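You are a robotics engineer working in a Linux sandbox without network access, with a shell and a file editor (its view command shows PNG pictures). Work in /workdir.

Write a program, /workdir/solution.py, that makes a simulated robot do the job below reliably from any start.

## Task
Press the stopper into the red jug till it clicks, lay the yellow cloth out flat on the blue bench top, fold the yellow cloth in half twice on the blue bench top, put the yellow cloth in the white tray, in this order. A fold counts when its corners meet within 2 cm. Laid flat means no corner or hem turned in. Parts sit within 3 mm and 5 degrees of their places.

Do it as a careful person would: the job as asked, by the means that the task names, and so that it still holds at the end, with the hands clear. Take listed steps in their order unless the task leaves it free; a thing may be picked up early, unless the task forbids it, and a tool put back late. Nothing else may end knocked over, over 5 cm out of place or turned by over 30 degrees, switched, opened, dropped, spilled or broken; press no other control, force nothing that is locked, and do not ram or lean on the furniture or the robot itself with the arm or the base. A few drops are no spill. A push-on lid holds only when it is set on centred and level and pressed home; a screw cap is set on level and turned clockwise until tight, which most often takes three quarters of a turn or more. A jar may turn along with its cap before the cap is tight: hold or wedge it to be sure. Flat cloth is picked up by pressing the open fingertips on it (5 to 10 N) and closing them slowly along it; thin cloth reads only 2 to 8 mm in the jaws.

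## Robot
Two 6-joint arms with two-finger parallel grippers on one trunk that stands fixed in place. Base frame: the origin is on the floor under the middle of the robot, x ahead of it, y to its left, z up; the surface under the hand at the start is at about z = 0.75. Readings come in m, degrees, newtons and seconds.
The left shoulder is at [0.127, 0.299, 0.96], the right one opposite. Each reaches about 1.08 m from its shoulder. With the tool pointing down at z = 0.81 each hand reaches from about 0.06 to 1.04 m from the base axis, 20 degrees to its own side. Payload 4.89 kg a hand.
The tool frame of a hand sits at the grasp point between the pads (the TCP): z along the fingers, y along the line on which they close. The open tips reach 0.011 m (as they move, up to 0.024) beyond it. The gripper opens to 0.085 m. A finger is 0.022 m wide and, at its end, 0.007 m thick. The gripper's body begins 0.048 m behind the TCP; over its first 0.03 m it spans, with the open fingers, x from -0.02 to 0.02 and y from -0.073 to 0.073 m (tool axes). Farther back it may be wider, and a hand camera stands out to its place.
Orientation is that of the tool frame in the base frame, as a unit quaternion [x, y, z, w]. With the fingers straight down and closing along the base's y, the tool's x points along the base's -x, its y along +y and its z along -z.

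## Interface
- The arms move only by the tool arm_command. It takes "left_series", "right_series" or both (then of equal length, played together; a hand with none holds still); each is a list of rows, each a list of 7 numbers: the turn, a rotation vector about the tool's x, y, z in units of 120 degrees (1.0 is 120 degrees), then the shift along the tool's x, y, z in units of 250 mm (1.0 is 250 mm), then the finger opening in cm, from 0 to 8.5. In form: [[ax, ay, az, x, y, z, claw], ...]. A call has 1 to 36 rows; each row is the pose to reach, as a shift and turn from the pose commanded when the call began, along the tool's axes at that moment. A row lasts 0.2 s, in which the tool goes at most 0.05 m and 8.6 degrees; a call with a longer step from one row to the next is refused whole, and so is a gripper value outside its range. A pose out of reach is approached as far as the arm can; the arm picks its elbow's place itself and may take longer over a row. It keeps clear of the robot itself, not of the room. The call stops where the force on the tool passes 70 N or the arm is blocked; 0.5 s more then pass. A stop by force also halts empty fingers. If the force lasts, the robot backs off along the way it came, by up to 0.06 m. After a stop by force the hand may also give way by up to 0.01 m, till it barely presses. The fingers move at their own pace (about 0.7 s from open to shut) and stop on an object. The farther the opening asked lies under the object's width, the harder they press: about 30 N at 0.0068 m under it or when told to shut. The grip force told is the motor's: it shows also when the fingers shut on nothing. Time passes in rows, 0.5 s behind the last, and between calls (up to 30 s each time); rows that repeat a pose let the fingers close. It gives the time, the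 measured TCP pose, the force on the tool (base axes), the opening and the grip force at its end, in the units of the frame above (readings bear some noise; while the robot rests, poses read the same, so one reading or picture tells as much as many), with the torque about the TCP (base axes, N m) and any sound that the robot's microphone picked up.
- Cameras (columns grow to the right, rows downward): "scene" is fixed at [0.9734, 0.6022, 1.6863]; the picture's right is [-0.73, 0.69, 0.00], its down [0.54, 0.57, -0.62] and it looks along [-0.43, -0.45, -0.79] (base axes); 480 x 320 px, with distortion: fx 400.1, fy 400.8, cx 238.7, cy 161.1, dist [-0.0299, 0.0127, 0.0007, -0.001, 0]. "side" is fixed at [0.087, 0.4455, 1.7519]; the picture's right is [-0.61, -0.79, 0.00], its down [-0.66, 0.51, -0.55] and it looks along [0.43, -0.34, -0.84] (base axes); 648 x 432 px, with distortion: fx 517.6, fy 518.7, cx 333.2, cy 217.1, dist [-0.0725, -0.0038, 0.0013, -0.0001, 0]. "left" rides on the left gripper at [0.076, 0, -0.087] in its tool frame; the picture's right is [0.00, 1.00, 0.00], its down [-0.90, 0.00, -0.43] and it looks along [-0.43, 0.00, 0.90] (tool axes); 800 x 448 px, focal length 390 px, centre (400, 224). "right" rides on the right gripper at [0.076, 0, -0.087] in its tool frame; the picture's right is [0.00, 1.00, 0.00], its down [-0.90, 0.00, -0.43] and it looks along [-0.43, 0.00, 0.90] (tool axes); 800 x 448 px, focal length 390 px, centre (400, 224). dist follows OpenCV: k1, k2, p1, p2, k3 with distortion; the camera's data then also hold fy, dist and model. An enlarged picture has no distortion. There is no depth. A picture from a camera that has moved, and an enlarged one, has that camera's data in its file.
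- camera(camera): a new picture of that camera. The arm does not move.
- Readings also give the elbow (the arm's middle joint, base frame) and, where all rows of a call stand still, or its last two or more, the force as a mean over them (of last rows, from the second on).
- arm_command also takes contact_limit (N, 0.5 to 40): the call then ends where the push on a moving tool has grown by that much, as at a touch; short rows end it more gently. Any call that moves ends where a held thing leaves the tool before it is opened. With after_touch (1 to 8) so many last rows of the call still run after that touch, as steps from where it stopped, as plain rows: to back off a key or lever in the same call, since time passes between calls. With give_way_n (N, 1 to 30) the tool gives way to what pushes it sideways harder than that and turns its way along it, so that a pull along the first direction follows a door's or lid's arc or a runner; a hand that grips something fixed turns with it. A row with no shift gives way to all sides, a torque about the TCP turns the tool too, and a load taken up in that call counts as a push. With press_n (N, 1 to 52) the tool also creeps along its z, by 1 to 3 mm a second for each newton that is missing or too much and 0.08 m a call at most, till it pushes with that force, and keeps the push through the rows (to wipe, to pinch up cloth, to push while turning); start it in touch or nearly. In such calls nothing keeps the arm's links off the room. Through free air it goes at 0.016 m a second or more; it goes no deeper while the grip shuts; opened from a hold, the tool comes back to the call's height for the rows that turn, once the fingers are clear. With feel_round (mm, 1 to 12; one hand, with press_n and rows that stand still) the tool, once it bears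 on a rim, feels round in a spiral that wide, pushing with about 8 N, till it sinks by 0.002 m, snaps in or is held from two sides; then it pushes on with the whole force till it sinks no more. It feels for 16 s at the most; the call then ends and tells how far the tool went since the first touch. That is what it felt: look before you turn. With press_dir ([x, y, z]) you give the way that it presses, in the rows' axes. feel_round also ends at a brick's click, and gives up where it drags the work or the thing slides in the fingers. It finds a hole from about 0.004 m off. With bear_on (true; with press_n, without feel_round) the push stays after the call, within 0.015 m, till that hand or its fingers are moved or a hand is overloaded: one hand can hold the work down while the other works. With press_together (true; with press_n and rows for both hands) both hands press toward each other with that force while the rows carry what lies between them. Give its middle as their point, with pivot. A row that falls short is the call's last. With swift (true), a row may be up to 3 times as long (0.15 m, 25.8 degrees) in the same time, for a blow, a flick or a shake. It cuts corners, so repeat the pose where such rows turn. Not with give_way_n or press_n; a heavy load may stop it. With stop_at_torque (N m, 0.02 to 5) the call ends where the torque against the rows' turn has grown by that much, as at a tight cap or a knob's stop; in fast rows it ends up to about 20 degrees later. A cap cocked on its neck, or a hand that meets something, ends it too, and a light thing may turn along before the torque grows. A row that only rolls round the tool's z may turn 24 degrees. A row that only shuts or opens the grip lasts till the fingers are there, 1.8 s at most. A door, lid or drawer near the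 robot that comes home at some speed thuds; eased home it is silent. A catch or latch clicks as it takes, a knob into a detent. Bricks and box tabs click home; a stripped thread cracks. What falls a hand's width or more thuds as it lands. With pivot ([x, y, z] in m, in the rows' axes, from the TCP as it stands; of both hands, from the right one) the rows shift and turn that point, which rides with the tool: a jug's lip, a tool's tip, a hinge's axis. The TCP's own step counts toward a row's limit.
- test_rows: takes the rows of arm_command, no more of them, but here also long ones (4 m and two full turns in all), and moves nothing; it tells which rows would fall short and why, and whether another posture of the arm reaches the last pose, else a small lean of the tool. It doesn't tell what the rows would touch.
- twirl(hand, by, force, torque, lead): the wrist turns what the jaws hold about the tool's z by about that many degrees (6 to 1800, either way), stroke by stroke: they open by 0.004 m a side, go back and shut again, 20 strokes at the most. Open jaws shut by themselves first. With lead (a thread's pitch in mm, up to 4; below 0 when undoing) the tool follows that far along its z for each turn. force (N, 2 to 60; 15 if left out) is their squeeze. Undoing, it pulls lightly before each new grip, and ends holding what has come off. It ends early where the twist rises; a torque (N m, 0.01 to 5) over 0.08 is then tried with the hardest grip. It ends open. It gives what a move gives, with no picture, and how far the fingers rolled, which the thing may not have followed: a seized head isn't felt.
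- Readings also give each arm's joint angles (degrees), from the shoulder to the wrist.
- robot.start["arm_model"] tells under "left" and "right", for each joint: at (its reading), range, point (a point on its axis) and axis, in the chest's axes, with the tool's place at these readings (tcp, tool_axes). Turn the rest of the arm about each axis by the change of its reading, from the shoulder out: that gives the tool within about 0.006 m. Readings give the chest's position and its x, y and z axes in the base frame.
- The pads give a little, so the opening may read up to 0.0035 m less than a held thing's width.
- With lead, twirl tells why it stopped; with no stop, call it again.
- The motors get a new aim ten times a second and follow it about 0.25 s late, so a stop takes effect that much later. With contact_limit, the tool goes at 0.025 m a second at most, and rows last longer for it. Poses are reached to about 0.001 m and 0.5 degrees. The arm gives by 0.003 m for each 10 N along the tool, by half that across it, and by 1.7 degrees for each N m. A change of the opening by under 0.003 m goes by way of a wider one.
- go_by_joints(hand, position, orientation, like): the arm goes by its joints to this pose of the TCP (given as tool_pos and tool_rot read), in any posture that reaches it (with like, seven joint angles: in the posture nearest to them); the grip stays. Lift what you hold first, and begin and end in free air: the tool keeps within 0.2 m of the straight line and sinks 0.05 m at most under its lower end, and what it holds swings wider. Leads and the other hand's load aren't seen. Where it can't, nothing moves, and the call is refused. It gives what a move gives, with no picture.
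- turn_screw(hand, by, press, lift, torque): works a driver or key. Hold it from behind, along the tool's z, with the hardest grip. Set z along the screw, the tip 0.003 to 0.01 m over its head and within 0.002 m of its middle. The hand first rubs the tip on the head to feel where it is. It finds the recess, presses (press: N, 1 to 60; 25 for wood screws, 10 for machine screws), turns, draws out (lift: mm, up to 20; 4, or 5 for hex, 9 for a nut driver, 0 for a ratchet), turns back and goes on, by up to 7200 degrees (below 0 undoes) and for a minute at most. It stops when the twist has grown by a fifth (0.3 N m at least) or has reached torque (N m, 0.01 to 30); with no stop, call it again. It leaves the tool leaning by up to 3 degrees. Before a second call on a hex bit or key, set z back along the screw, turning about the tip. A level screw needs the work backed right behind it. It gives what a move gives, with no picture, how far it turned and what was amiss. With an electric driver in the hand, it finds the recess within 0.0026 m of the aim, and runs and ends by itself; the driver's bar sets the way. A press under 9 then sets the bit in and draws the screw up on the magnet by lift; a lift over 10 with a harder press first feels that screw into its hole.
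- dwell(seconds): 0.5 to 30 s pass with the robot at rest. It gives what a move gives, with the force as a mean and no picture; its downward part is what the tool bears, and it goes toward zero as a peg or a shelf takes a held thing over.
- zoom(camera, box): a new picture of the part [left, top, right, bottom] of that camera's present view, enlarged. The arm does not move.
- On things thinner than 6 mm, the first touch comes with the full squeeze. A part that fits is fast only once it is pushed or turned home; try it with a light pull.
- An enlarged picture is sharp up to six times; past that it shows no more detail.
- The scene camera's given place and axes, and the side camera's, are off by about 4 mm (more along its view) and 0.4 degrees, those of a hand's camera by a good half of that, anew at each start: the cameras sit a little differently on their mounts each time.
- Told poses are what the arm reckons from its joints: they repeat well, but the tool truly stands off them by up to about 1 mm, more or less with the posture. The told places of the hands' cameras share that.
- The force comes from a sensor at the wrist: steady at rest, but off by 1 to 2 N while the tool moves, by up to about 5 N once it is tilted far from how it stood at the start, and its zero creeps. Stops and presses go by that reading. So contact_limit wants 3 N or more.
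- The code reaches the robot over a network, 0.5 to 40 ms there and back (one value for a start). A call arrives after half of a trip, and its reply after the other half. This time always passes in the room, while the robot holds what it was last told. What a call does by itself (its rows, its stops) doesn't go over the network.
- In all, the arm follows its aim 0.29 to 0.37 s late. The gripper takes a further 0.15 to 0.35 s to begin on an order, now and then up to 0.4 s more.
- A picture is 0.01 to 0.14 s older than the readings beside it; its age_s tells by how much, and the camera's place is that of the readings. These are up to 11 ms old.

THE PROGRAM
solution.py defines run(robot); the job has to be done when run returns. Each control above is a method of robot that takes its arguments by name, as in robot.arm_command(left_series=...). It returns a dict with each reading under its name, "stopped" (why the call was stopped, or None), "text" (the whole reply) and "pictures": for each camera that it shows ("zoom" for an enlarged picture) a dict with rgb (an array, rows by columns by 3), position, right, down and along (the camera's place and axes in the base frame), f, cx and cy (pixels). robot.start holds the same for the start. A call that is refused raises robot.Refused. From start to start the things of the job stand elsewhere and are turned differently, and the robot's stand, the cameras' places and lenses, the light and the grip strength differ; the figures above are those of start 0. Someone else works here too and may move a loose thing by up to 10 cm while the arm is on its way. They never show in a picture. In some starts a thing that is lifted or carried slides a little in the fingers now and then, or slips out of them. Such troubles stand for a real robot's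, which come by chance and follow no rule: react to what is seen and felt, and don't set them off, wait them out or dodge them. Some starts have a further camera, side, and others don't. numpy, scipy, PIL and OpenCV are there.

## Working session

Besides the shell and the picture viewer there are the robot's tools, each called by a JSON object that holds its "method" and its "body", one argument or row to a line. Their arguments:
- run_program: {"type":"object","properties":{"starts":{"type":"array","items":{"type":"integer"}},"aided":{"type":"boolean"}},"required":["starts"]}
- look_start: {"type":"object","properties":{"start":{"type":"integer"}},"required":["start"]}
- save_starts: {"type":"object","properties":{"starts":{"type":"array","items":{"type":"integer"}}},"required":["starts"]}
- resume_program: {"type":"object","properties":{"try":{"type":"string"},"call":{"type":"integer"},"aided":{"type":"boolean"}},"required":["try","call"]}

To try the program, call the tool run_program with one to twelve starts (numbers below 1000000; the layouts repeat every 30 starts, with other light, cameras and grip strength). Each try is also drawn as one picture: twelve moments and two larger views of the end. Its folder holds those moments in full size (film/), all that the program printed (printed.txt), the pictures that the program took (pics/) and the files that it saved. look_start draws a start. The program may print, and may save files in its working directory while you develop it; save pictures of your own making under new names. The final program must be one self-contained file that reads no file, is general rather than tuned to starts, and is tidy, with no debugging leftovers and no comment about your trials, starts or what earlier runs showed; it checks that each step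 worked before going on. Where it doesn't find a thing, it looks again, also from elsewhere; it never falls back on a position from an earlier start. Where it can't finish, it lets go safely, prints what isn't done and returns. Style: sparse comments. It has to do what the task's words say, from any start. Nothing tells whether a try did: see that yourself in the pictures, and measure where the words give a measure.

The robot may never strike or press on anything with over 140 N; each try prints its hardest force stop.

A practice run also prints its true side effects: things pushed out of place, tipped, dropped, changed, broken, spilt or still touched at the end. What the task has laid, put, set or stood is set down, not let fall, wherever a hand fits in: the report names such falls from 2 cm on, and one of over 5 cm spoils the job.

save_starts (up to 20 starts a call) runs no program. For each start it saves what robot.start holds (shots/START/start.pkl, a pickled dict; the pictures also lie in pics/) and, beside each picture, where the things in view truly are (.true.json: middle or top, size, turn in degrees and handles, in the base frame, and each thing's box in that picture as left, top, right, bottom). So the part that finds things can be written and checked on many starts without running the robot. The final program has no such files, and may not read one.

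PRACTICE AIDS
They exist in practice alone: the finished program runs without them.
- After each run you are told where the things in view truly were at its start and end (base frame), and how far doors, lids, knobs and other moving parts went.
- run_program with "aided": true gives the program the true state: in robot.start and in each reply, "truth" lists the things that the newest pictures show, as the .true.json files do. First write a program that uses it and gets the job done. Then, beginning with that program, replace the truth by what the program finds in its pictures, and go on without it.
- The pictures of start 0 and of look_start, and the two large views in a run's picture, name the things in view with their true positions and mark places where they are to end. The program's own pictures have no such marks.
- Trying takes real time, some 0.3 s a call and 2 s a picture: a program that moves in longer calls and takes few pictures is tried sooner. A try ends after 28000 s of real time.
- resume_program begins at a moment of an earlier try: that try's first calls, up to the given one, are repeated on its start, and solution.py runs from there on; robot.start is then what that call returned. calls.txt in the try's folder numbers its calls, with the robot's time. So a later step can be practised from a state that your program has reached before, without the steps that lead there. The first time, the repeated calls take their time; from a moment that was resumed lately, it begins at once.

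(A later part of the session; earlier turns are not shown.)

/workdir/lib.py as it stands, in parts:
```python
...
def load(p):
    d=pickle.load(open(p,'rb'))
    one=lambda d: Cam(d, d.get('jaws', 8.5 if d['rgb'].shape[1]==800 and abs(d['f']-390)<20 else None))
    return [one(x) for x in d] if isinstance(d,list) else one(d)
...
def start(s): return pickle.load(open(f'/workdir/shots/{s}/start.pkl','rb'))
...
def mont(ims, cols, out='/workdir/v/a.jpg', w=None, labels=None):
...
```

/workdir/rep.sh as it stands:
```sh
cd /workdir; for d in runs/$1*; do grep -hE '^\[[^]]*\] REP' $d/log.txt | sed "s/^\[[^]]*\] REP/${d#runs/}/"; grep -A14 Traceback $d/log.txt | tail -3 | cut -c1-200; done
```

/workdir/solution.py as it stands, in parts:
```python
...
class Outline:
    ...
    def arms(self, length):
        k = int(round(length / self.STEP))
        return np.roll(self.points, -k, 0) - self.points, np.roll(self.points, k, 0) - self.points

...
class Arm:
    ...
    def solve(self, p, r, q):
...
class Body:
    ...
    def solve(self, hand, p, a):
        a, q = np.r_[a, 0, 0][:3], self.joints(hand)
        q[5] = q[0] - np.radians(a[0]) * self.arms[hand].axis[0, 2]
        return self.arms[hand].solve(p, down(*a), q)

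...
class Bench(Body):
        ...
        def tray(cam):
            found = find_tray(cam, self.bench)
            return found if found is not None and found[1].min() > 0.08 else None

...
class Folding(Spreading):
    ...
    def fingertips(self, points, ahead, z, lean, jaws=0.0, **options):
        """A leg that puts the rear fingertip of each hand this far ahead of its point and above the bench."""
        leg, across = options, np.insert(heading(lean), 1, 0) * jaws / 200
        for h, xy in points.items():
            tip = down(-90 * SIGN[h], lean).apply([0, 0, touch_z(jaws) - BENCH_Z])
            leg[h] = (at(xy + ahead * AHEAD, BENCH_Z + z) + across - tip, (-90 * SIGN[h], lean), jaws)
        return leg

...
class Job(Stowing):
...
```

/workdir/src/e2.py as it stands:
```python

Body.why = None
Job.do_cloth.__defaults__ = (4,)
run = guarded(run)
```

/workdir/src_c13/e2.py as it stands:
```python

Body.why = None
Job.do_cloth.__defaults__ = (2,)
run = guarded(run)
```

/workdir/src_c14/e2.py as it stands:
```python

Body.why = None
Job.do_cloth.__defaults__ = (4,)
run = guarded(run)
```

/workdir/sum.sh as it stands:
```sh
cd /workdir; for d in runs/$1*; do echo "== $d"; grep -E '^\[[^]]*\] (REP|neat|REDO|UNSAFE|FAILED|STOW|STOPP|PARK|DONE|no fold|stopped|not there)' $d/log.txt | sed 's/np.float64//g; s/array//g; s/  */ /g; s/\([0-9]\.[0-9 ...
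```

```bash
cd /workdir; sed -i '/do_cloth.__defaults__/d' src/e2.py; rm -rf src_c15; cp -r src src_c15; python3 tidy.py; python3 -m py_compile solution.py; python3 -m pyflakes solution.py 2>&1 | head; wc -l solution.py; cp solution.py tidy_c15.py; sh mk.sh src/dbg.py src/e2.py; python3 -m py_compile solution.py
```

```text
1590 lines; longest 148
python3.13: No module named pyflakes
1589 solution.py
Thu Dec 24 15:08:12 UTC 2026
```

{"method": "run_program", "body": {
  "starts": [130,131,132,133,134,135],
  "aided": false
}}

```text
start 130: the program ran to its end; ended at 1626 s after 774 calls; force stops 0; side effects: none; picture: runs/106_start130/film.png
truly, at the start (base frame, m): small red jug middle [0.387, 0.04, 0.842], turned -145.0 degrees; small black stopper middle [0.505, 0.129, 0.77], turned 48.0 degrees; yellow cloth middle [0.722, 0.178, 0.77], its own corners [[0.624, 0.197, 0.759], [0.664, 0.112, 0.751], [0.753, 0.042, 0.751], [0.742, 0.261, 0.751]], 31% lying open; blue bench top top [0.675, -0.12, 0.75], turned -90.0 degrees; tray top [0.545, -0.44, 0.754], turned -90.0 degrees; white tray middle [0.545, -0.44, 0.766], turned -90.0 degrees
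truly, at the end (base frame, m): small red jug middle [0.384, 0.035, 0.842], turned -143.0 degrees; small black stopper middle [0.375, 0.028, 0.931], turned 50.0 degrees; yellow cloth middle [0.533, -0.444, 0.757], its own corners [[0.612, -0.524, 0.761], [0.594, -0.505, 0.756], [0.616, -0.522, 0.758], [0.61, -0.522, 0.76]], 25% lying open; blue bench top top [0.675, -0.12, 0.75], turned -90.0 degrees; tray top [0.545, -0.44, 0.754], turned -90.0 degrees; white tray middle [0.545, -0.44, 0.766], turned -90.0 degrees; yellow dust cap middle [0.482, 0.77, 0.758], turned -90.0 degrees; yellow dust cap middle [0.41, 0.77, 0.758], turned -90.0 degrees
Done.

start 131: the program ran to its end; ended at 493 s after 256 calls; force stops 0; side effects: none; picture: runs/106_start131/film.png
truly, at the start (base frame, m): small red jug middle [0.513, 0.199, 0.842], turned -65.0 degrees; small black stopper middle [0.487, 0.367, 0.77], turned -93.0 degrees; yellow cloth middle [0.747, 0.283, 0.772], its own corners [[0.653, 0.308, 0.771], [0.724, 0.211, 0.751], [0.699, 0.215, 0.778], [0.764, 0.384, 0.751]], 24% lying open; blue bench top top [0.725, -0.02, 0.75], turned -90.0 degrees; tray top [0.595, -0.34, 0.754], turned -90.0 degrees; white tray middle [0.595, -0.34, 0.766], turned -90.0 degrees
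truly, at the end (base frame, m): small red jug middle [0.514, 0.198, 0.842], turned -65.0 degrees; small black stopper middle [0.519, 0.188, 0.931], turned -95.0 degrees; yellow cloth middle [0.57, -0.338, 0.757], its own corners [[0.644, -0.418, 0.766], [0.645, -0.416, 0.755], [0.645, -0.418, 0.756], [0.64, -0.402, 0.756]], 26% lying open; blue bench top top [0.725, -0.02, 0.75], turned -90.0 degrees; tray top [0.595, -0.34, 0.754], turned -90.0 degrees; white tray middle [0.595, -0.34, 0.766], turned -90.0 degrees
Done.

start 132: the program ran to its end; ended at 432 s after 232 calls; force stops 0; side effects: none; picture: runs/106_start132/film.png
truly, at the start (base frame, m): small red jug middle [0.536, 0.266, 0.842], turned -52.0 degrees; small black stopper middle [0.489, 0.425, 0.77], turned -88.0 degrees; yellow cloth middle [0.785, 0.272, 0.769], its own corners [[0.696, 0.289, 0.77], [0.762, 0.18, 0.774], [0.798, 0.15, 0.751], [0.817, 0.38, 0.751]], 31% lying open; blue bench top top [0.775, 0.03, 0.75], turned -90.0 degrees; tray top [0.645, -0.29, 0.754], turned -90.0 degrees
truly, at the end (base frame, m): small red jug middle [0.538, 0.266, 0.842], turned -52.0 degrees; small black stopper middle [0.545, 0.257, 0.931], turned -86.0 degrees; yellow cloth middle [0.634, -0.29, 0.757], its own corners [[0.711, -0.379, 0.758], [0.713, -0.353, 0.755], [0.706, -0.375, 0.762], [0.713, -0.376, 0.758]], 27% lying open; blue bench top top [0.775, 0.03, 0.75], turned -90.0 degrees; tray top [0.645, -0.29, 0.754], turned -90.0 degrees; white tray middle [0.645, -0.29, 0.766], turned -90.0 degrees
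Done.

start 133: the program ran to its end; ended at 475 s after 259 calls; force stops 0; side effects: none; picture: runs/106_start133/film.png
truly, at the start (base frame, m): small red jug middle [0.574, 0.218, 0.842], turned 7.0 degrees; small black stopper middle [0.514, 0.374, 0.77], turned -74.0 degrees; yellow cloth middle [0.812, 0.237, 0.771], its own corners [[0.742, 0.281, 0.782], [0.783, 0.172, 0.751], [0.766, 0.178, 0.765], [0.862, 0.353, 0.751]], 25% lying open; blue bench top top [0.775, -0.02, 0.75], turned -90.0 degrees; tray top [0.645, -0.34, 0.754], turned -90.0 degrees; white tray middle [0.645, -0.34, 0.766], turned -90.0 degrees
truly, at the end (base frame, m): small red jug middle [0.574, 0.216, 0.842], turned 12.0 degrees; small black stopper middle [0.586, 0.218, 0.931], turned -73.0 degrees; yellow cloth middle [0.635, -0.336, 0.756], its own corners [[0.72, -0.256, 0.758], [0.708, -0.26, 0.768], [0.71, -0.254, 0.755], [0.718, -0.259, 0.757]], 26% lying open; blue bench top top [0.775, -0.02, 0.75], turned -90.0 degrees; tray top [0.645, -0.34, 0.754], turned -90.0 degrees; white tray middle [0.645, -0.34, 0.766], turned -90.0 degrees
Done.

start 134: the program ran to its end; ended at 416 s after 217 calls; force stops 0; side effects: none; picture: runs/106_start134/film.png
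truly, at the start (base frame, m): small red jug middle [0.529, 0.334, 0.842], turned -60.0 degrees; small black stopper middle [0.473, 0.081, 0.77], turned -5.0 degrees; yellow cloth middle [0.715, 0.179, 0.768], its own corners [[0.632, 0.231, 0.751], [0.693, 0.112, 0.751], [0.722, 0.057, 0.767], [0.75, 0.269, 0.751]], 27% lying open; blue bench top top [0.775, -0.07, 0.75], turned -90.0 degrees; tray top [0.645, -0.39, 0.754], turned -90.0 degrees; white tray middle [0.645, -0.39, 0.766], turned -90.0 degrees
truly, at the end (base frame, m): small red jug middle [0.529, 0.334, 0.842], turned -60.0 degrees; small black stopper middle [0.535, 0.324, 0.931], turned -12.0 degrees; yellow cloth middle [0.635, -0.388, 0.757], its own corners [[0.714, -0.309, 0.757], [0.713, -0.309, 0.755], [0.717, -0.308, 0.756], [0.719, -0.315, 0.756]], 26% lying open; blue bench top top [0.775, -0.07, 0.75], turned -90.0 degrees; tray top [0.645, -0.39, 0.754], turned -90.0 degrees; white tray middle [0.645, -0.39, 0.766], turned -90.0 degrees; yellow dust cap middle [0.51, 0.82, 0.758], turned -90.0 degrees
Done.

start 135: the program ran to its end; ended at 689 s after 352 calls; force stops 0; side effects: none; picture: runs/106_start135/film.png
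truly, at the start (base frame, m): small red jug middle [0.5, 0.064, 0.842], turned 174.0 degrees; small black stopper middle [0.44, 0.225, 0.77], turned -104.0 degrees; yellow cloth middle [0.69, 0.204, 0.771], its own corners [[0.597, 0.206, 0.771], [0.691, 0.122, 0.751], [0.67, 0.119, 0.775], [0.699, 0.304, 0.751]], 24% lying open; blue bench top top [0.675, -0.07, 0.75], turned -90.0 degrees; tray top [0.545, -0.39, 0.754], turned -90.0 degrees
truly, at the end (base frame, m): small red jug middle [0.499, 0.064, 0.842], turned 173.0 degrees; small black stopper middle [0.488, 0.065, 0.931], turned -105.0 degrees; yellow cloth middle [0.54, -0.388, 0.757], its own corners [[0.623, -0.308, 0.756], [0.615, -0.308, 0.767], [0.615, -0.308, 0.755], [0.622, -0.313, 0.756]], 25% lying open; blue bench top top [0.675, -0.07, 0.75], turned -90.0 degrees; tray top [0.545, -0.39, 0.754], turned -90.0 degrees; white tray middle [0.545, -0.39, 0.766], turned -90.0 degrees; yellow dust cap middle [0.482, 0.82, 0.758], turned -90.0 degrees; yellow dust cap middle [0.41, 0.82, 0.758], turned -90.0 degrees
Done.
```

```bash
cd /workdir; for s in 130 131 132 133 134 135; do echo == $s; grep -E 'REP weak|REP gripped|neat|REDO|UNSAFE|FAILED|slipped|STOW|stray|REP taut|REP skew|REP top' runs/106_start$s/log.txt | sed "s/{'left': array.*//; s/{'right': array.*//; s/ [0-9]*s c/ c/" | uniq -f2 | cut -c1-130 | tail -n 60; done
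```

```text
== 130
[1427.7 c653] REP weak {} [(0.0016, 19.0), (0.0016, 22.2)]
[1427.7 c653] REP gripped [(0.0016, 19.0), (0.0016, 22.2)] 
[1430.8 c654] REP top [0.0016, 0.0016]
[1432.0 c657] REP taut 0.295 0.336 -0.5
[1433.1 c658] REP taut 0.298 0.336 -0.35
[1434.2 c659] REP taut 0.301 0.336 0.04
[1435.3 c660] REP taut 0.304 0.336 -0.1
[1436.4 c661] REP taut 0.307 0.336 1.15
[1437.5 c662] REP taut 0.31 0.336 2.49
[1445.6 c667] REP skew 0.0020000000000000018
[1449.5 c669] neat? -88:170/2/5 1:335/4/2 90:166/1/1 180:341/2/3
[1449.5 c669] stray 0.0
[1469.7 c676] neat? -91:339/2/2 -0:166/2/2 88:339/2/2 -180:170/1/4
[1469.7 c676] stray 0.0
[1487.3 c686] REP weak {} [(0.002, 22.0), (0.002, 21.3)]
[1487.3 c686] REP gripped [(0.002, 22.0), (0.002, 21.3)] 
[1490.4 c687] REP top [0.002, 0.002]
[1499.1 c694] REP skew 0.0020000000000000018
[1503.0 c696] neat? -90:166/3/4 -1:168/2/0 88:169/1/3 -180:173/2/3
[1503.0 c696] stray 0.0
[1503.0 c696] neat? -90:166/3/4 -1:168/2/0 88:169/1/3 -180:173/2/3
[1503.0 c696] stray 0.0
[1530.3 c709] REP weak {} [(0.0036, 21.5)]
[1530.3 c709] REP gripped [(0.0036, 21.5)] 
[1550.8 c718] neat? -179:169/2/2 -89:168/2/3 1:170/2/2 91:168/2/3
[1550.8 c718] stray 0.0
[1550.8 c718] STOWED
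== 131
[334.6 c163] REP weak {} [(0.0016, 41.6), (0.0019, 42.1)]
[334.6 c163] REP gripped [(0.0016, 41.6), (0.0019, 42.1)] 
[337.7 c164] REP top [0.0016, 0.0019]
[339.0 c167] REP taut 0.2917 0.3327 -0.11
[340.1 c168] REP taut 0.2947 0.3327 0.04
[341.1 c169] REP taut 0.2977 0.3327 0.19
[342.2 c170] REP taut 0.3007 0.3327 -0.06
[343.3 c171] REP taut 0.3037 0.3327 0.49
[344.4 c172] REP taut 0.3067 0.3327 2.04
[352.5 c177] REP skew 0.0005000000000000004
[356.2 c179] neat? 179:338/2/3 -90:171/1/3 0:338/1/9 90:168/1/4
[356.2 c179] stray 0.0
[376.2 c186] neat? -180:169/3/2 -89:340/4/9 -0:166/3/4 90:340/1/2
[376.2 c186] stray 0.0
[394.1 c196] REP weak {} [(0.0019, 42.4), (0.0019, 41.1)]
[394.1 c196] REP gripped [(0.0019, 42.4), (0.0019, 41.1)] 
[397.2 c197] REP top [0.0019, 0.0019]
[405.6 c204] REP skew 0.0010000000000000009
[409.6 c206] neat? -92:172/2/3 -0:168/2/6 87:165/1/1 177:171/1/3
[409.6 c206] stray 0.0
[409.6 c206] neat? -92:172/2/3 -0:168/2/6 87:165/1/1 177:171/1/3
[409.6 c206] stray 0.0
[436.9 c219] REP weak {} [(0.0029, 42.2)]
[436.9 c219] REP gripped [(0.0029, 42.2)] 
[457.6 c228] neat? 180:172/1/2 -91:170/2/1 0:173/2/7 89:170/1/2
[457.6 c228] stray 0.0
[457.6 c228] STOWED
== 132
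[276.4 c142] REP weak {} [(0.002, 43.0), (0.0016, 42.7)]
[276.4 c142] REP gripped [(0.002, 43.0), (0.0016, 42.7)] 
[279.5 c143] REP top [0.002, 0.0016]
[280.8 c146] REP taut 0.2863 0.3273 0.15
[281.9 c147] REP taut 0.2893 0.3273 0.1
[283.0 c148] REP taut 0.2923 0.3273 0.3
[284.1 c149] REP taut 0.2953 0.3273 0.34
[285.2 c150] REP taut 0.2983 0.3273 1.95
[293.4 c155] REP skew 0.004500000000000004
[297.2 c157] neat? -90:164/2/4 -3:336/3/1 92:167/2/7 177:329/5/3
[297.2 c157] stray 0.0
[317.5 c164] neat? -180:163/1/3 -91:341/5/3 6:172/3/10 90:324/3/4
[317.5 c164] stray 0.0
[335.8 c174] REP weak {} [(0.002, 42.4), (0.0024, 18.4)]
[335.8 c174] REP gripped [(0.002, 42.4), (0.0024, 18.4)] 
[338.9 c175] REP top [0.002, 0.0024]
[347.3 c182] REP skew -0.01200000000000001
[351.2 c184] neat? -172:169/2/6 -86:170/1/4 9:175/4/5 97:167/1/2
[351.2 c184] stray 0.0
[351.2 c184] neat? -172:169/2/6 -86:170/1/4 9:175/4/5 97:167/1/2
[351.2 c184] stray 0.0
[379.0 c197] REP weak {} [(0.0028, 43.4)]
[379.0 c197] REP gripped [(0.0028, 43.4)] 
[398.8 c206] neat? -94:174/1/5 -2:178/4/5 89:170/3/7 177:170/1/3
[398.8 c206] stray 0.0
[398.8 c206] STOWED
== 133
[321.0 c166] REP weak {} [(0.0016, 41.0), (0.0016, 41.3)]
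[321.0 c166] REP gripped [(0.0016, 41.0), (0.0016, 41.3)] 
[324.0 c167] REP top [0.0016, 0.0016]
[325.3 c170] REP taut 0.2829 0.3184 0.1
[326.3 c171] REP taut 0.2859 0.3184 0.4
[327.3 c172] REP taut 0.2889 0.3184 0.1
[328.4 c173] REP taut 0.2919 0.3184 0.1
[329.4 c174] REP taut 0.2949 0.3184 0.1
[330.4 c175] REP taut 0.2979 0.3184 0.4
[331.5 c176] REP taut 0.3009 0.3184 0.85
[339.4 c181] REP skew -0.0030000000000000027
[343.2 c183] neat? -91:166/2/4 -3:334/2/1 87:168/1/3 178:339/2/4
[343.2 c183] stray 0.0
[363.0 c190] neat? -90:338/1/5 0:164/3/2 90:334/1/0 179:167/2/2
[363.0 c190] stray 0.0
[380.5 c200] REP weak {} [(0.0021, 41.1), (0.0021, 41.3)]
[380.5 c200] REP gripped [(0.0021, 41.1), (0.0021, 41.3)] 
[383.5 c201] REP top [0.0021, 0.0021]
[391.6 c208] REP skew -0.0010000000000000009
[395.7 c210] neat? -89:168/1/3 0:166/3/1 90:171/1/3 -179:170/2/4
[395.7 c210] stray 0.0
[395.7 c210] neat? -89:168/1/3 0:166/3/1 90:171/1/3 -179:170/2/4
[395.7 c210] stray 0.0
[422.7 c223] REP weak {} [(0.0028, 40.9)]
[422.7 c223] REP gripped [(0.0028, 40.9)] 
[442.2 c232] neat? -180:172/3/4 -89:172/1/2 0:168/1/2 89:171/1/0
[442.2 c232] stray 0.0
[442.2 c232] STOWED
== 134
[267.6 c133] REP weak {'left': 0.55} [(0.0021, 1.5), (0.0018, 34.6)]
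[269.4 c134] REP weak {} [(0.0018, 35.2), (0.0018, 34.5)]
[269.4 c134] REP gripped [(0.0018, 35.2), (0.0018, 34.5)] 
[272.5 c135] REP top [0.0018, 0.0018]
[273.8 c138] REP taut 0.2877 0.3302 0.3
[274.9 c139] REP taut 0.2907 0.3302 0.25
[275.9 c140] REP taut 0.2937 0.3302 0.35
[277.0 c141] REP taut 0.2967 0.3302 0.3
[278.1 c142] REP taut 0.2997 0.3302 1.55
[286.1 c147] REP skew -0.0015000000000000013
[290.0 c149] neat? -91:171/2/6 -1:338/3/2 90:163/3/4 178:337/4/2
[290.0 c149] stray 0.0
[309.9 c156] neat? -93:337/4/1 -2:169/3/6 88:339/2/1 178:162/1/3
[309.9 c156] stray 0.0
[327.2 c166] REP weak {} [(0.0021, 34.5), (0.0021, 35.5)]
[327.2 c166] REP gripped [(0.0021, 34.5), (0.0021, 35.5)] 
[330.3 c167] REP top [0.0021, 0.0021]
[338.6 c174] REP skew 0.0
[342.5 c176] neat? 179:171/1/3 -90:170/1/3 0:171/3/2 90:167/1/5
[342.5 c176] stray 0.0
[342.5 c176] neat? 179:171/1/3 -90:170/1/3 0:171/3/2 90:167/1/5
[342.5 c176] stray 0.0
[370.0 c189] REP weak {} [(0.0032, 34.8)]
[370.0 c189] REP gripped [(0.0032, 34.8)] 
[389.8 c198] neat? 180:171/1/2 -91:168/1/2 -1:173/4/3 90:172/1/6
[389.8 c198] stray 0.0
[389.8 c198] STOWED
== 135
[518.0 c247] REP weak {} [(0.0017, 26.7), (0.0017, 26.5)]
[518.0 c247] REP gripped [(0.0017, 26.7), (0.0017, 26.5)] 
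[521.1 c248] REP top [0.0017, 0.0017]
[522.3 c251] REP taut 0.2841 0.3311 -0.01
[523.4 c252] REP taut 0.2871 0.3311 -0.11
[524.4 c253] REP taut 0.2901 0.3311 -0.21
[525.5 c254] REP taut 0.2931 0.3311 0.25
[526.5 c255] REP taut 0.2961 0.3311 1.14
[527.6 c256] REP taut 0.2991 0.3311 3.89
[537.1 c261] REP skew -0.0010000000000000009
[540.8 c263] neat? -89:166/3/6 -2:335/2/1 89:170/1/3 179:341/2/3
[540.8 c263] stray 0.0
[560.6 c270] neat? -91:343/2/3 0:166/4/5 89:337/1/4 179:167/1/3
[560.6 c270] stray 0.0
[578.0 c280] REP weak {} [(0.0021, 27.3), (0.0021, 25.6)]
[578.0 c280] REP gripped [(0.0021, 27.3), (0.0021, 25.6)] 
[581.1 c281] REP top [0.0021, 0.0021]
[589.3 c288] REP skew -0.0015000000000000013
[593.2 c290] neat? -91:166/1/3 -4:167/3/0 87:172/1/4 178:172/1/2
[593.2 c290] stray 0.0
[593.2 c290] neat? -91:166/1/3 -4:167/3/0 87:172/1/4 178:172/1/2
[593.2 c290] stray 0.0
[620.1 c303] REP weak {} [(0.0032, 26.4)]
[620.1 c303] REP gripped [(0.0032, 26.4)] 
[640.1 c312] neat? -179:170/1/3 -90:169/1/2 -1:170/5/3 90:175/1/5
[640.1 c312] stray 0.0
[640.1 c312] STOWED
```

```bash
cd /workdir; cat t43.py; cat t38.py; ls runs/106_start132/*.pkl | tr '\n' ' '; ls runs/106_start130/*.pkl | tail -22 | tr '\n' ' '; cat src/shape.py
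```

```text
from lib import *
import re
ims=[];lab=[]
for d in sorted(glob.glob('runs/'+sys.argv[1]+'*')):
    L=open(d+'/log.txt').read().replace('np.float64','').splitlines()
    T=truths(d)
    for i,l in enumerate(L):
        if 'REP skew' in l:
            for m in [x for x in L[max(i-8,0):i] if 'REP corner' in x][-2:]:
                c=int(re.search(r' c(\d+)\]',m).group(1)); h=m.split('REP corner ')[1].split()[0]
                xy=np.array([float(x) for x in re.search(r'\[([^\]]*)\]',m.split('REP corner ')[1]).group(1).split()])
                k=max(k for k in T if k<=c); C=np.array(T[k]['own_corners'])
                near=C[norm(C[:,:2]-xy)<0.06]
                if len(near)!=2 or abs(xy[1])<0.12: continue
                cam=load(f'{d}/hover{c:03d}{h}.pkl')
                M=Map(cam,xy-[0.01,0.01*np.sign(xy[1])],0.06,0.0004,BENCH_Z+0.002)
                im=np.ascontiguousarray(np.clip(M.rgb,0,255).astype(np.uint8)[::-1,::-1])
                for p in near:
                    q=cam.pos+(p-cam.pos)*(cam.pos[2]-0.752)/(cam.pos[2]-p[2])
                    r,cc=np.array(im.shape[:2])-1-M.cell(q)
                    cv2.circle(im,(int(cc),int(r)),3,(255,255,255),1)
                ims.append(im);lab.append(f'{d[14:]} {c}{h[0]} d{norm(near[0]-near[1])*1000:.0f} z'+','.join('%.0f'%((z-.75)*1000) for z in near[:,2]))
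mont(ims,6,labels=lab,w=300)
from lib import *
items=[a.split(':') for a in sys.argv[2:]]
ims=[];lab=[]
for s,v in items:
    c=load(glob.glob(f'runs/{s}*/view{int(v):03d}.pkl')[0]) if '_' not in s else load(f'runs/{s}/view{int(v):03d}.pkl')
    c=c if isinstance(c,list) else [c]
    o=Outline(c,(0.65,0),(0.45,0.6),np.array([[0.2,-1],[1.3,1]]),0.002)
    m=Map(c,o.middle,float(sys.argv[1]),float(sys.argv[1])/300)
    ims.append(np.clip(m.rgb,0,255).astype(np.uint8)[::-1,::-1]);lab.append(s+':'+v+' n%d z%.2f'%(len(c),c[0].pos[2]))
mont(ims,3,labels=lab)
runs/106_start132/hover056left.pkl runs/106_start132/hover066left.pkl runs/106_start132/hover067right.pkl runs/106_start132/hover083left.pkl runs/106_start132/hover084right.pkl runs/106_start132/hover139left.pkl runs/106_start132/hover140right.pkl runs/106_start132/hover144left.pkl runs/106_start132/hover145right.pkl runs/106_start132/hover154left.pkl runs/106_start132/hover155right.pkl runs/106_start132/hover171left.pkl runs/106_start132/hover172right.pkl runs/106_start132/hover176left.pkl runs/106_start132/hover177right.pkl runs/106_start132/hover181left.pkl runs/106_start132/hover182right.pkl runs/106_start132/hover193left.pkl runs/106_start132/hover194right.pkl runs/106_start132/view053.pkl runs/106_start132/view064.pkl runs/106_start132/view079.pkl runs/106_start132/view081.pkl runs/106_start132/view094.pkl runs/106_start132/view101.pkl runs/106_start132/view106.pkl runs/106_start132/view111.pkl runs/106_start132/view118.pkl runs/106_start132/view125.pkl runs/106_start132/view132.pkl runs/106_start132/view157.pkl runs/106_start132/view164.pkl runs/106_start132/view184.pkl runs/106_start132/view204.pkl runs/106_start130/view506.pkl runs/106_start130/view515.pkl runs/106_start130/view524.pkl runs/106_start130/view533.pkl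 runs/106_start130/view540.pkl runs/106_start130/view551.pkl runs/106_start130/view558.pkl runs/106_start130/view563.pkl runs/106_start130/view567.pkl runs/106_start130/view584.pkl runs/106_start130/view591.pkl runs/106_start130/view600.pkl runs/106_start130/view607.pkl runs/106_start130/view616.pkl runs/106_start130/view621.pkl runs/106_start130/view626.pkl runs/106_start130/view636.pkl runs/106_start130/view643.pkl runs/106_start130/view669.pkl runs/106_start130/view676.pkl runs/106_start130/view696.pkl runs/106_start130/view716.pkl 

SIDE = 0.335
GRID = SIDE / 4
CELL = 0.028


Side = namedtuple("Side", "start middle out length ragged missing")


class Outline:
    """The cloth's outline on the bench, counter-clockwise in steps of 2 mm."""

    STEP = 0.002

    def __init__(self, cams, middle, half, bench, res=0.001, z=BENCH_Z + 0.002):
        m = self.map = Map(cams, middle, half, res, z)
        field = m.seen & inside(m.xy, bench, -0.03)
        core = largest(opened((m.yellow > 0.3) & field, int(0.005 / res) | 1))
        near = cv2.distanceTransform((~core).astype(np.uint8), cv2.DIST_L2, 3) * res < 0.014
        warm = (m.rgb[..., 0] - m.rgb[..., 2]) / (m.light + 8) > 0.17
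        jug = opened((m.red > 0.45) & (m.yellow < 0.1), int(0.013 / res) | 1)
        warm &= ~ndimage.binary_dilation(jug, iterations=int(0.003 / res)) & inside(m.xy, bench, 0.004)
        self.mask = ndimage.binary_fill_holes(largest(opened(core | (warm & near & field), 3)))
        self.area = self.mask.sum() * res ** 2
        self.found = self.area > 0.0015
        if not self.found:
            return
        rim = max(cv2.findContours(self.mask.astype(np.uint8), cv2.RETR_EXTERNAL, cv2.CHAIN_APPROX_NONE)[0], key=len)[:, 0, ::-1]
        if cv2.contourArea(np.ascontiguousarray(rim), True) < 0:
            rim = rim[::-1]
        line = ndimage.gaussian_filter1d(m.place(rim), 1.5, axis=0, mode="wrap")
        run = np.r_[0, np.cumsum(norm(np.diff(line, axis=0)))]
        marks = np.arange(0, run[-1], self.STEP)
        self.points = np.stack([np.interp(marks, run, line[:, k]) for k in (0, 1)], 1)
        hidden = cv2.distanceTransform(np.pad(m.seen, 1).astype(np.uint8), cv2.DIST_L2, 3)[1:-1, 1:-1] * res
        self.cut = ndimage.map_coordinates(hidden, m.cell(self.points).T, order=0) < 0.004
        self.whole = not self.cut.any()
        self.middle = m.xy[self.mask].mean(0)

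    def arms(self, length):
        k = int(round(length / self.STEP))
        return np.roll(self.points, -k, 0) - self.points, np.roll(self.points, k, 0) - self.points

    def angle(self, length):
        a, b = self.arms(length)
        return np.degrees(np.arctan2(a[:, 0] * b[:, 1] - a[:, 1] * b[:, 0], (a * b).sum(1))) % 360

    def inward(self, i, length=0.024):
        a, _ = self.arms(length)
        return turned(unit(a[i]), self.angle(length)[i] / 2)

    def covers(self, xy):
        return ndimage.map_coordinates(self.mask.astype(np.uint8), self.map.cell(np.atleast_2d(xy)).T, order=0) > 0

    def stretch(self, i, first, last):
        return self.points[np.arange(i + first, i + last, 1 if last > first else -1) % len(self.points)]

    def tips(self):
        """Indices of the convex corners."""
        sharp = (self.angle(0.012) + self.angle(0.024)) / 2
        peak = (sharp == ndimage.minimum_filter1d(sharp, 17, mode="wrap")) & (sharp < 150)
        return np.flatnonzero(peak & (ndimage.maximum_filter1d(self.cut, 9, mode="wrap") == 0))

    def hems(self, i, length=0.04):
        """Lines fitted to both sides of a tip: where they meet, their directions and how rough they are."""
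        lines = []
        for sign in (1, -1):
            p = self.stretch(i, 3 * sign, int(length / self.STEP) * sign)
            _, s, axes = np.linalg.svd(p - p.mean(0), full_matrices=False)
            lines.append((p.mean(0), axes[0] * np.sign(axes[0] @ (p[-1] - p[0])), s[1] / np.sqrt(len(p))))
        (p, a, ra), (q, b, rb) = lines
        t = np.linalg.lstsq(np.c_[a, -b], q - p, rcond=0.05)[0]
        return p + t[0] * a, a, b, max(ra, rb)

    def cornerness(self, i):
        """How much a tip looks like one of the cloth's own corners, 0 to 1."""
        meet, a, b, rough = self.hems(i, 0.026)
        spread = bearing(b) - bearing(a)
        off = spread % 360 - 88
        blunt = norm(self.stretch(i, -4, 5) - meet).min()
        return float(np.exp(-(off / (16 if off > 0 else 30)) ** 2 - (max(blunt - 0.002, 0) / 0.002) ** 2 - (rough / 0.0012) ** 2))

    def grip(self, i, toward, corner=False):
        """Where to pinch by this point of the outline: across the hem that runs toward the other hand."""
        if corner or self.cornerness(i) > 0.3:
            meet, a, b, _ = self.hems(i, 0.045)
            hem, across = (a, turned(a, 90)) if a @ toward > b @ toward else (b, turned(b, -90))
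            if norm(meet - self.points[i]) > 0.005:
                meet = self.points[i]
            return dict(edge=meet, hem=hem, axis=across, xy=meet + CELL * across + 0.014 * hem)
        return dict(edge=self.points[i], axis=self.inward(i), xy=self.points[i] + 0.03 * self.inward(i))

    def nearest(self, xy):
        return self.points[norm(self.points - xy).argmin()]

    def quad(self):
        """The four corners of the rectangle that the outline comes nearest to, each side fitted by itself."""
        box = cv2.boxPoints(cv2.minAreaRect(self.points.astype(np.float32))).astype(float)
        if cv2.contourArea(box.astype(np.float32), True) < 0:
            box = box[::-1]
        ends = [norm(self.points - c).argmin() for c in box]
        lines = []
        for i, j in zip(ends, np.roll(ends, -1)):
            n = max((j - i) % len(self.points), 8)
            p = self.stretch(i, n // 8, n - n // 8)
            vx, vy, x, y = cv2.fitLine(p.astype(np.float32), cv2.DIST_L1, 0, 1e-4, 1e-3).ravel()
            lines.append((np.array([x, y]), np.array([vx, vy])))
        corners = []
        for (p, a), (q, b) in zip(lines[-1:] + lines, lines):
            corners.append(p + a * np.linalg.lstsq(np.c_[a, -b], q - p, rcond=0.05)[0][0])
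        return np.array(corners, float)

    def sides(self):
        """For each side of the quad: how far the outline strays from it, and how far it keeps from its first corner."""
        q, sides = self.quad(), []
        for a, b in zip(q, np.roll(q, -1, 0)):
            gaps = [norm(self.points - a - (b - a) * t).min() for t in np.linspace(0, 1, 21)]
            sides.append(Side(a, (a + b) / 2, turned(unit(b - a), -90), norm(b - a), max(gaps[2:-2]), gaps[0]))
        return sides

    def reach(self, xy, way):
        """How far the cloth goes on from this point."""
        run = np.arange(0, 0.4, self.STEP)
        return run[self.covers(xy + run[:, None] * way).argmin()]

    def tint(self, a, b):
        """How orange the cloth is along this line."""
        m = self.map
        r, g = (ndimage.map_coordinates(m.rgb[..., k], m.cell(np.linspace(a, b, 30)).T, order=1) for k in (0, 1))
        return np.median((r - g) / (r + 8))

    def tucked(self, side):
        """By how much the pattern's first inner line lies too near this side."""
        along, run, short = turned(side.out, 90), np.arange(0.016, 0.078, 0.001), []
        for t in (0.15, 0.38, 0.62, 0.85):
            foot = self.nearest(side.start + t * side.length * along)
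            tint = np.array([self.tint(foot - d * side.out - 0.008 * along, foot - d * side.out + 0.008 * along) for d in run])
            short.append(np.max(0.079 - run[tint > np.median(tint) + 0.055], initial=0))
        return sorted(short)[2]

    def stray(self):
        """The area of pattern lines that lie off the grid which the outline gives, as on a flap or a shifted layer."""
        m, quad = self.map, self.quad()
        tint = (m.rgb[..., 0] - m.rgb[..., 1]) / (m.rgb[..., 0] + 8)
        inner = cv2.distanceTransform(self.mask.astype(np.uint8), cv2.DIST_L2, 3) * m.res > 0.011
        lines = m.xy[inner & (tint > np.median(tint[self.mask]) + 0.055)]
        cells = np.maximum(np.round(norm(np.diff(quad[:3], axis=0)) / GRID), 1)
        frame = cv2.getPerspectiveTransform(np.float32(quad), np.float32(cells * [[0, 0], [1, 0], [1, 1], [0, 1]]))
        u, v, w = frame @ np.c_[lines, np.ones(len(lines))].T
        return (np.abs(wrap(np.array([u, v]) / w, 1)).min(0) * GRID > 0.016).sum() * m.res ** 2

    def sharpness(self, corner):
        return max((self.cornerness(i) for i in self.tips() if norm(self.points[i] - corner) < 0.02), default=0)
```

```bash
cd /workdir; cat > t45.py <<'EOF'
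from lib import *
ims=[];lab=[]
for a in sys.argv[1:]:
    s,v=a.split(':')
    cam=load(f'runs/{s}/hover{v}.pkl')
    im=np.clip(cam.rgb,0,255).astype(np.uint8)[60:400,200:600]
    ims.append(np.ascontiguousarray(im));lab.append(a[9:])
mont(ims,4,labels=lab,w=400)
EOF
python3 t45.py 106_start132:{139left,140right,154left,155right,171left,172right,181left,182right,193left,194right} 106_start130:{705left,706right,682left,683right,693left,694right} 2>&1 | tail -3; ls runs/106_start130/hover[67]* | tail -14 | tr '\n' ' '
```

```text
    d=pickle.load(open(p,'rb'))
                  ~~~~^^^^^^^^
FileNotFoundError: [Errno 2] No such file or directory: 'runs/106_start130/hover682left.pkl'
runs/106_start130/hover650left.pkl runs/106_start130/hover651right.pkl runs/106_start130/hover655left.pkl runs/106_start130/hover656right.pkl runs/106_start130/hover666left.pkl runs/106_start130/hover667right.pkl runs/106_start130/hover683left.pkl runs/106_start130/hover684right.pkl runs/106_start130/hover688left.pkl runs/106_start130/hover689right.pkl runs/106_start130/hover693left.pkl runs/106_start130/hover694right.pkl runs/106_start130/hover705left.pkl runs/106_start130/hover706right.pkl 
```

View /workdir/v/a.jpg

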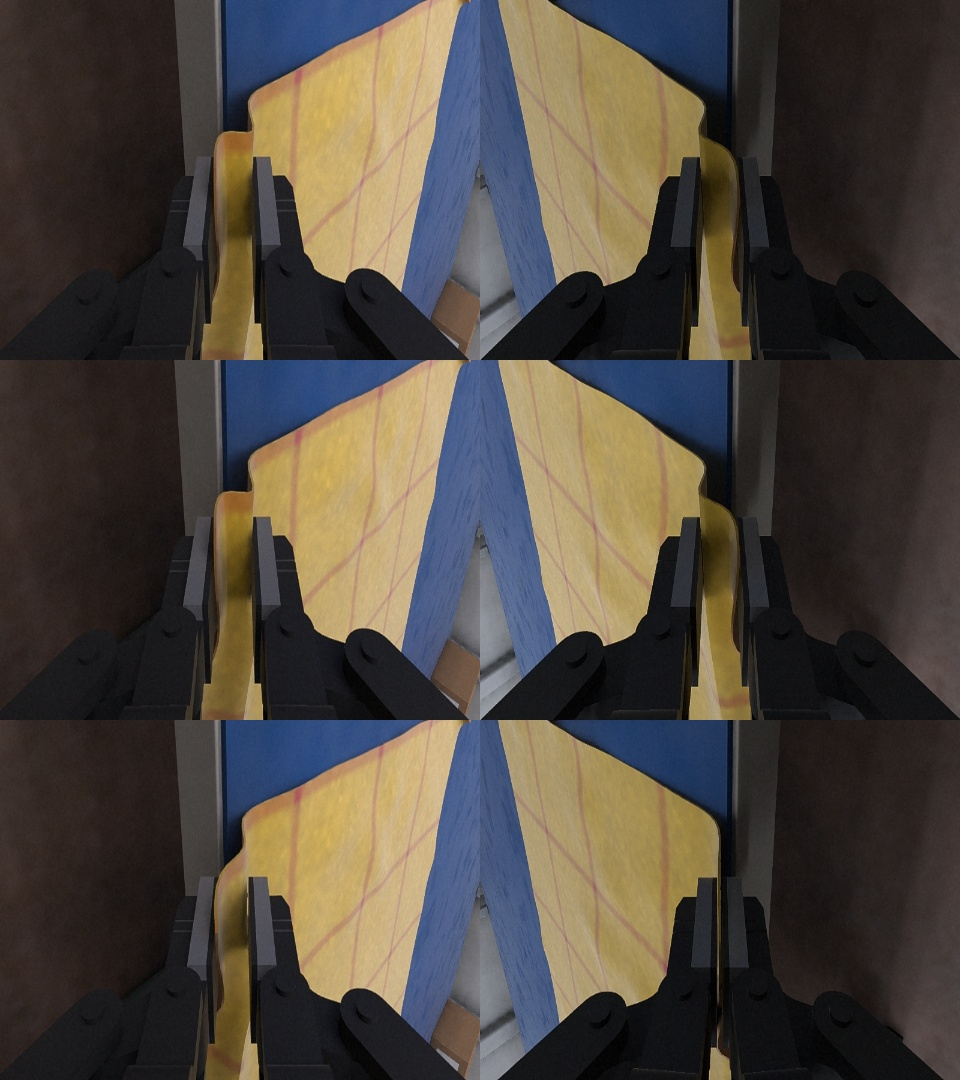

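```bash
cd /workdir; python3 t45.py 106_start132:{139left,140right,154left,155right,171left,172right,181left,182right} 106_start130:{650left,651right,666left,667right,683left,684right,693left,694right} 2>&1 | tail -3
```

```text
(no output)
```

View /workdir/v/a.jpg

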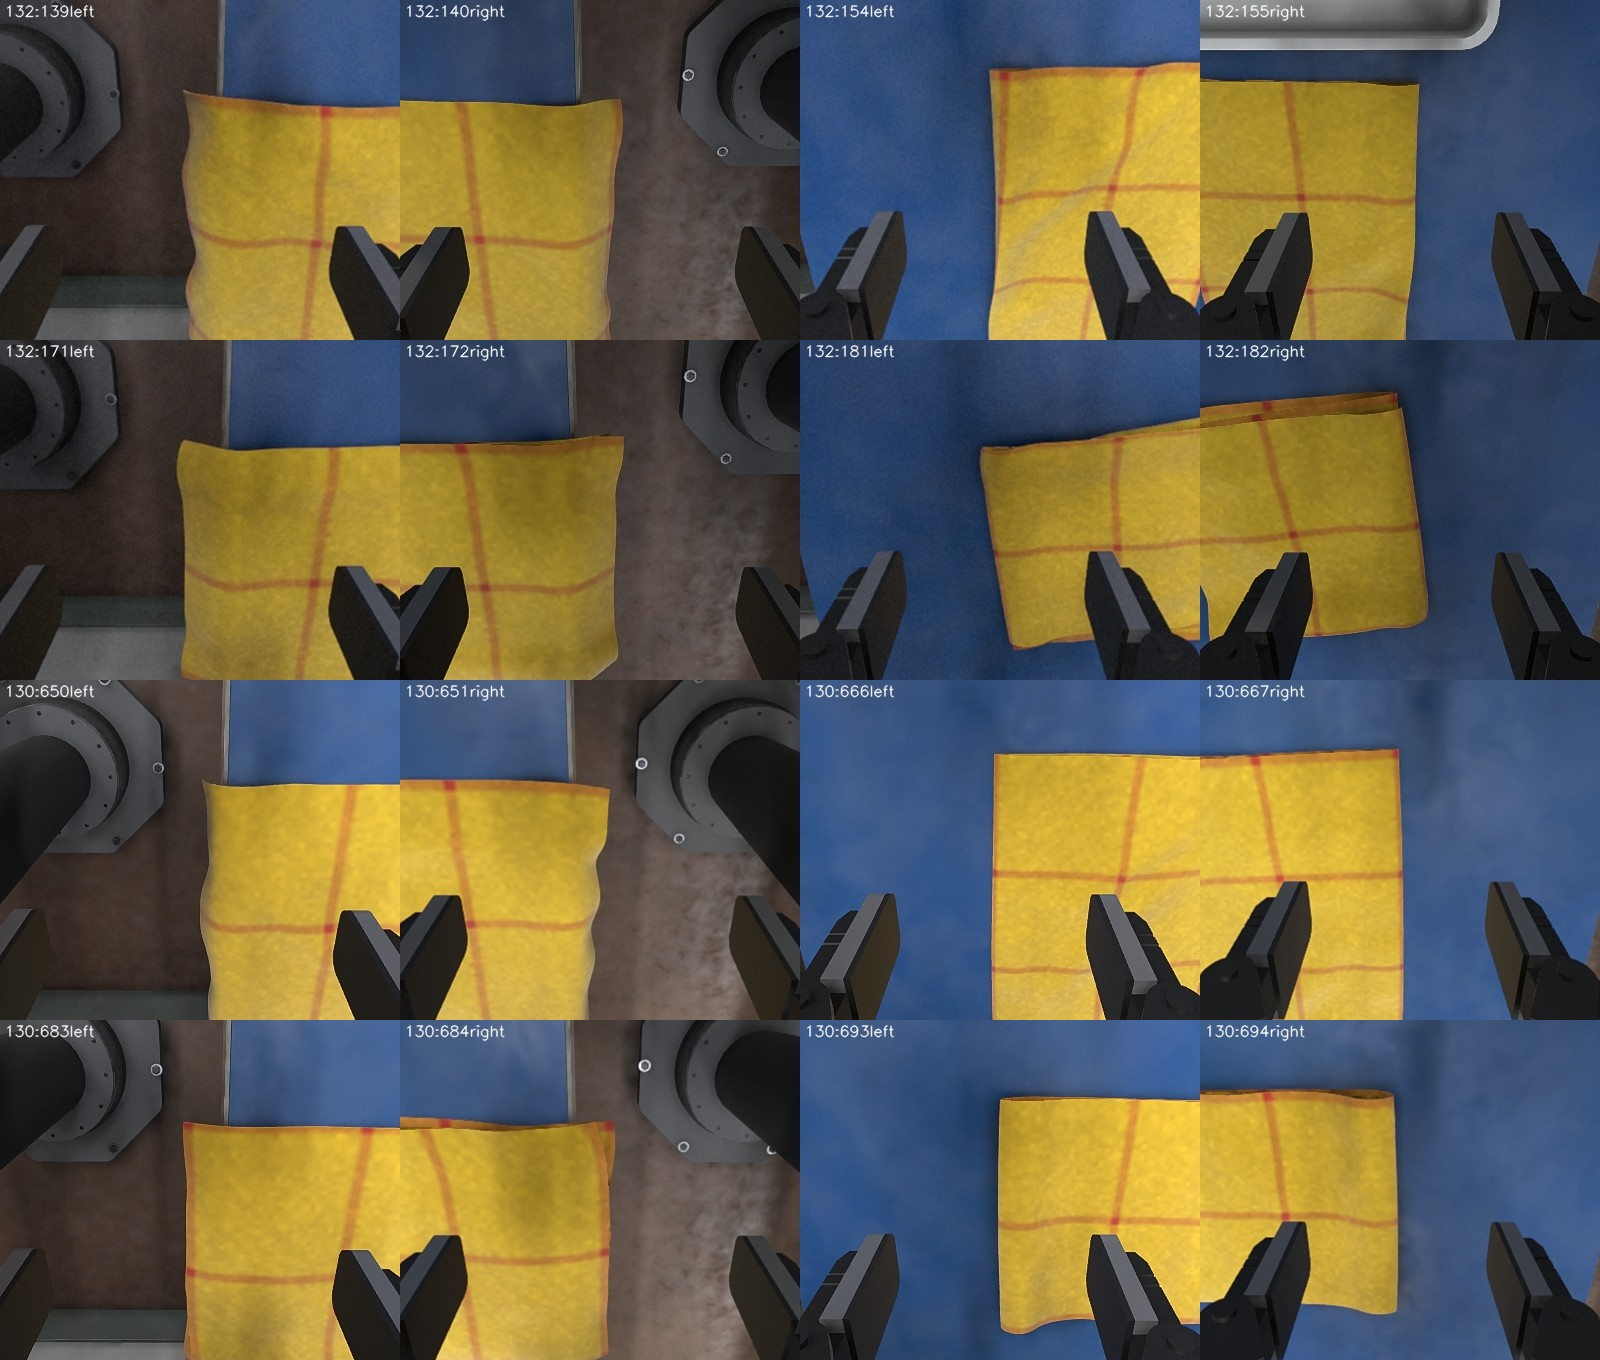

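```bash
cd /workdir; grep -n 'TRAY_RIM\s*=\|BENCH_Z\s*=' src/*.py; cat lib.py | head -30; cat > t46.py <<'EOF'
import sys,pickle,glob,json
src=open('solution.py').read(); exec(src)
class R:
    Refused=Exception
    def __init__(s,st): s.start=st
for layout in range(30):
    st=pickle.load(open(f'shots/{layout}/start.pkl','rb'))
    b=Job(R(st)); T={}
    for f in glob.glob(f'shots/{layout}/pics/*.true.json'):
        for t in json.load(open(f))['things']: T[t['name']]=t
    c=np.array(T['blue bench top']['top'][:2]); edge=c[0]-.345; tray=c+[-.13,-.32]
    out=[]
    for pose in ((-0.27,0.205,0),(-0.27,0.04,-10),(-0.25,0.04,-10),(-0.2,0.045,-25),(-0.12,0.06,-25),(0.066,0.018,-10)):
        p,a,_=b.fingertips({'right':tray},*pose)['right']
        q=b.solve('right',p,a)
        out.append('NO' if q is None else ','.join('%.0f'%v for v in np.degrees(q)))
    print(layout,round(edge,2),tray.round(2),' | '.join(out))
print(np.degrees(b.arms['right'].range).round())
EOF
python3 t46.py | awk '!seen[$2 $3 $4]++'
```

```text
src/see.py:3:BENCH_Z = 0.75
src/see.py:9:TRAY_RIM = BENCH_Z + 0.032
import pickle, cv2, numpy as np, glob, json, os, sys
exec(open('/workdir/src/base.py').read()); exec(open('/workdir/src/arm.py').read())
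exec(open("/workdir/src/see.py").read()); exec(open("/workdir/src/shape.py").read())
def load(p):
    d=pickle.load(open(p,'rb'))
    one=lambda d: Cam(d, d.get('jaws', 8.5 if d['rgb'].shape[1]==800 and abs(d['f']-390)<20 else None))
    return [one(x) for x in d] if isinstance(d,list) else one(d)
np.set_printoptions(precision=3,suppress=True,linewidth=200)
def start(s): return pickle.load(open(f'/workdir/shots/{s}/start.pkl','rb'))
def things(s):
    T={}
    for f in glob.glob(f'/workdir/shots/{s}/pics/*.true.json'):
        for t in json.load(open(f))['things']: T[t['name']]=t
    return T
def tri(cs,ps):
    A=np.zeros((3,3));b=np.zeros(3)
    for c,p in zip(cs,ps):
        r=c.rays(np.array(p,float)); M=np.eye(3)-np.outer(r,r); A+=M;b+=M@c.pos
    return np.linalg.solve(A,b)
def mont(ims, cols, out='/workdir/v/a.jpg', w=None, labels=None):
    ims=[i if i.ndim==3 else np.dstack([i]*3) for i in ims]
    if w: ims=[cv2.resize(i,(w,int(i.shape[0]*w/i.shape[1])),interpolation=cv2.INTER_AREA if i.shape[1]>w else cv2.INTER_CUBIC) for i in ims]
    H=max(i.shape[0] for i in ims); W=max(i.shape[1] for i in ims)
    rows=(len(ims)+cols-1)//cols
    M=np.zeros((rows*H,cols*W,3),np.uint8)
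    for k,i in enumerate(ims):
        i=np.ascontiguousarray(i).copy()
        if labels: cv2.putText(i,str(labels[k]),(4,16),0,0.5,(255,255,255),1,cv2.LINE_AA)
        M[k//cols*H:k//cols*H+i.shape[0],k%cols*W:k%cols*W+i.shape[1]]=i
    cv2.imwrite(out,M[:,:,::-1],[cv2.IMWRITE_JPEG_QUALITY,90])
0 0.38 [ 0.6  -0.29] -1,-30,136,105,90,-91 | -1,-3,146,133,90,-91 | -1,-0,144,133,90,-91 | -1,13,125,114,90,-90 | -0,20,112,107,90,-90 | -0,36,94,121,90,-90
1 0.33 [ 0.55 -0.29] -1,-40,139,99,90,-91 | -1,-11,153,131,90,-91 | -1,-8,150,132,90,-91 | -1,8,133,115,90,-91 | -1,15,120,110,90,-90 | -0,31,104,125,90,-90
3 0.48 [ 0.7  -0.39] -17,-17,129,112,90,-107 | -15,7,135,133,93,-105 | -14,10,132,132,92,-104 | -11,22,112,110,95,-100 | -10,30,97,102,94,-99 | -8,46,76,112,91,-98
6 0.53 [ 0.74 -0.39] -15,-9,123,114,90,-105 | -13,13,128,131,92,-103 | -13,15,125,130,92,-102 | -10,28,103,106,94,-99 | -9,35,88,98,94,-98 | -8,52,64,106,91,-97
12 0.43 [ 0.64 -0.29] -1,-21,131,110,90,-91 | -1,4,140,133,90,-91 | -1,6,137,133,90,-91 | -0,19,118,111,90,-90 | -0,26,104,104,90,-90 | -0,41,85,116,90,-90
[[-170.  170.]
 [ -95.  112.]
 [   2.  164.]
 [ -66.  273.]
 [-175.  175.]]
```

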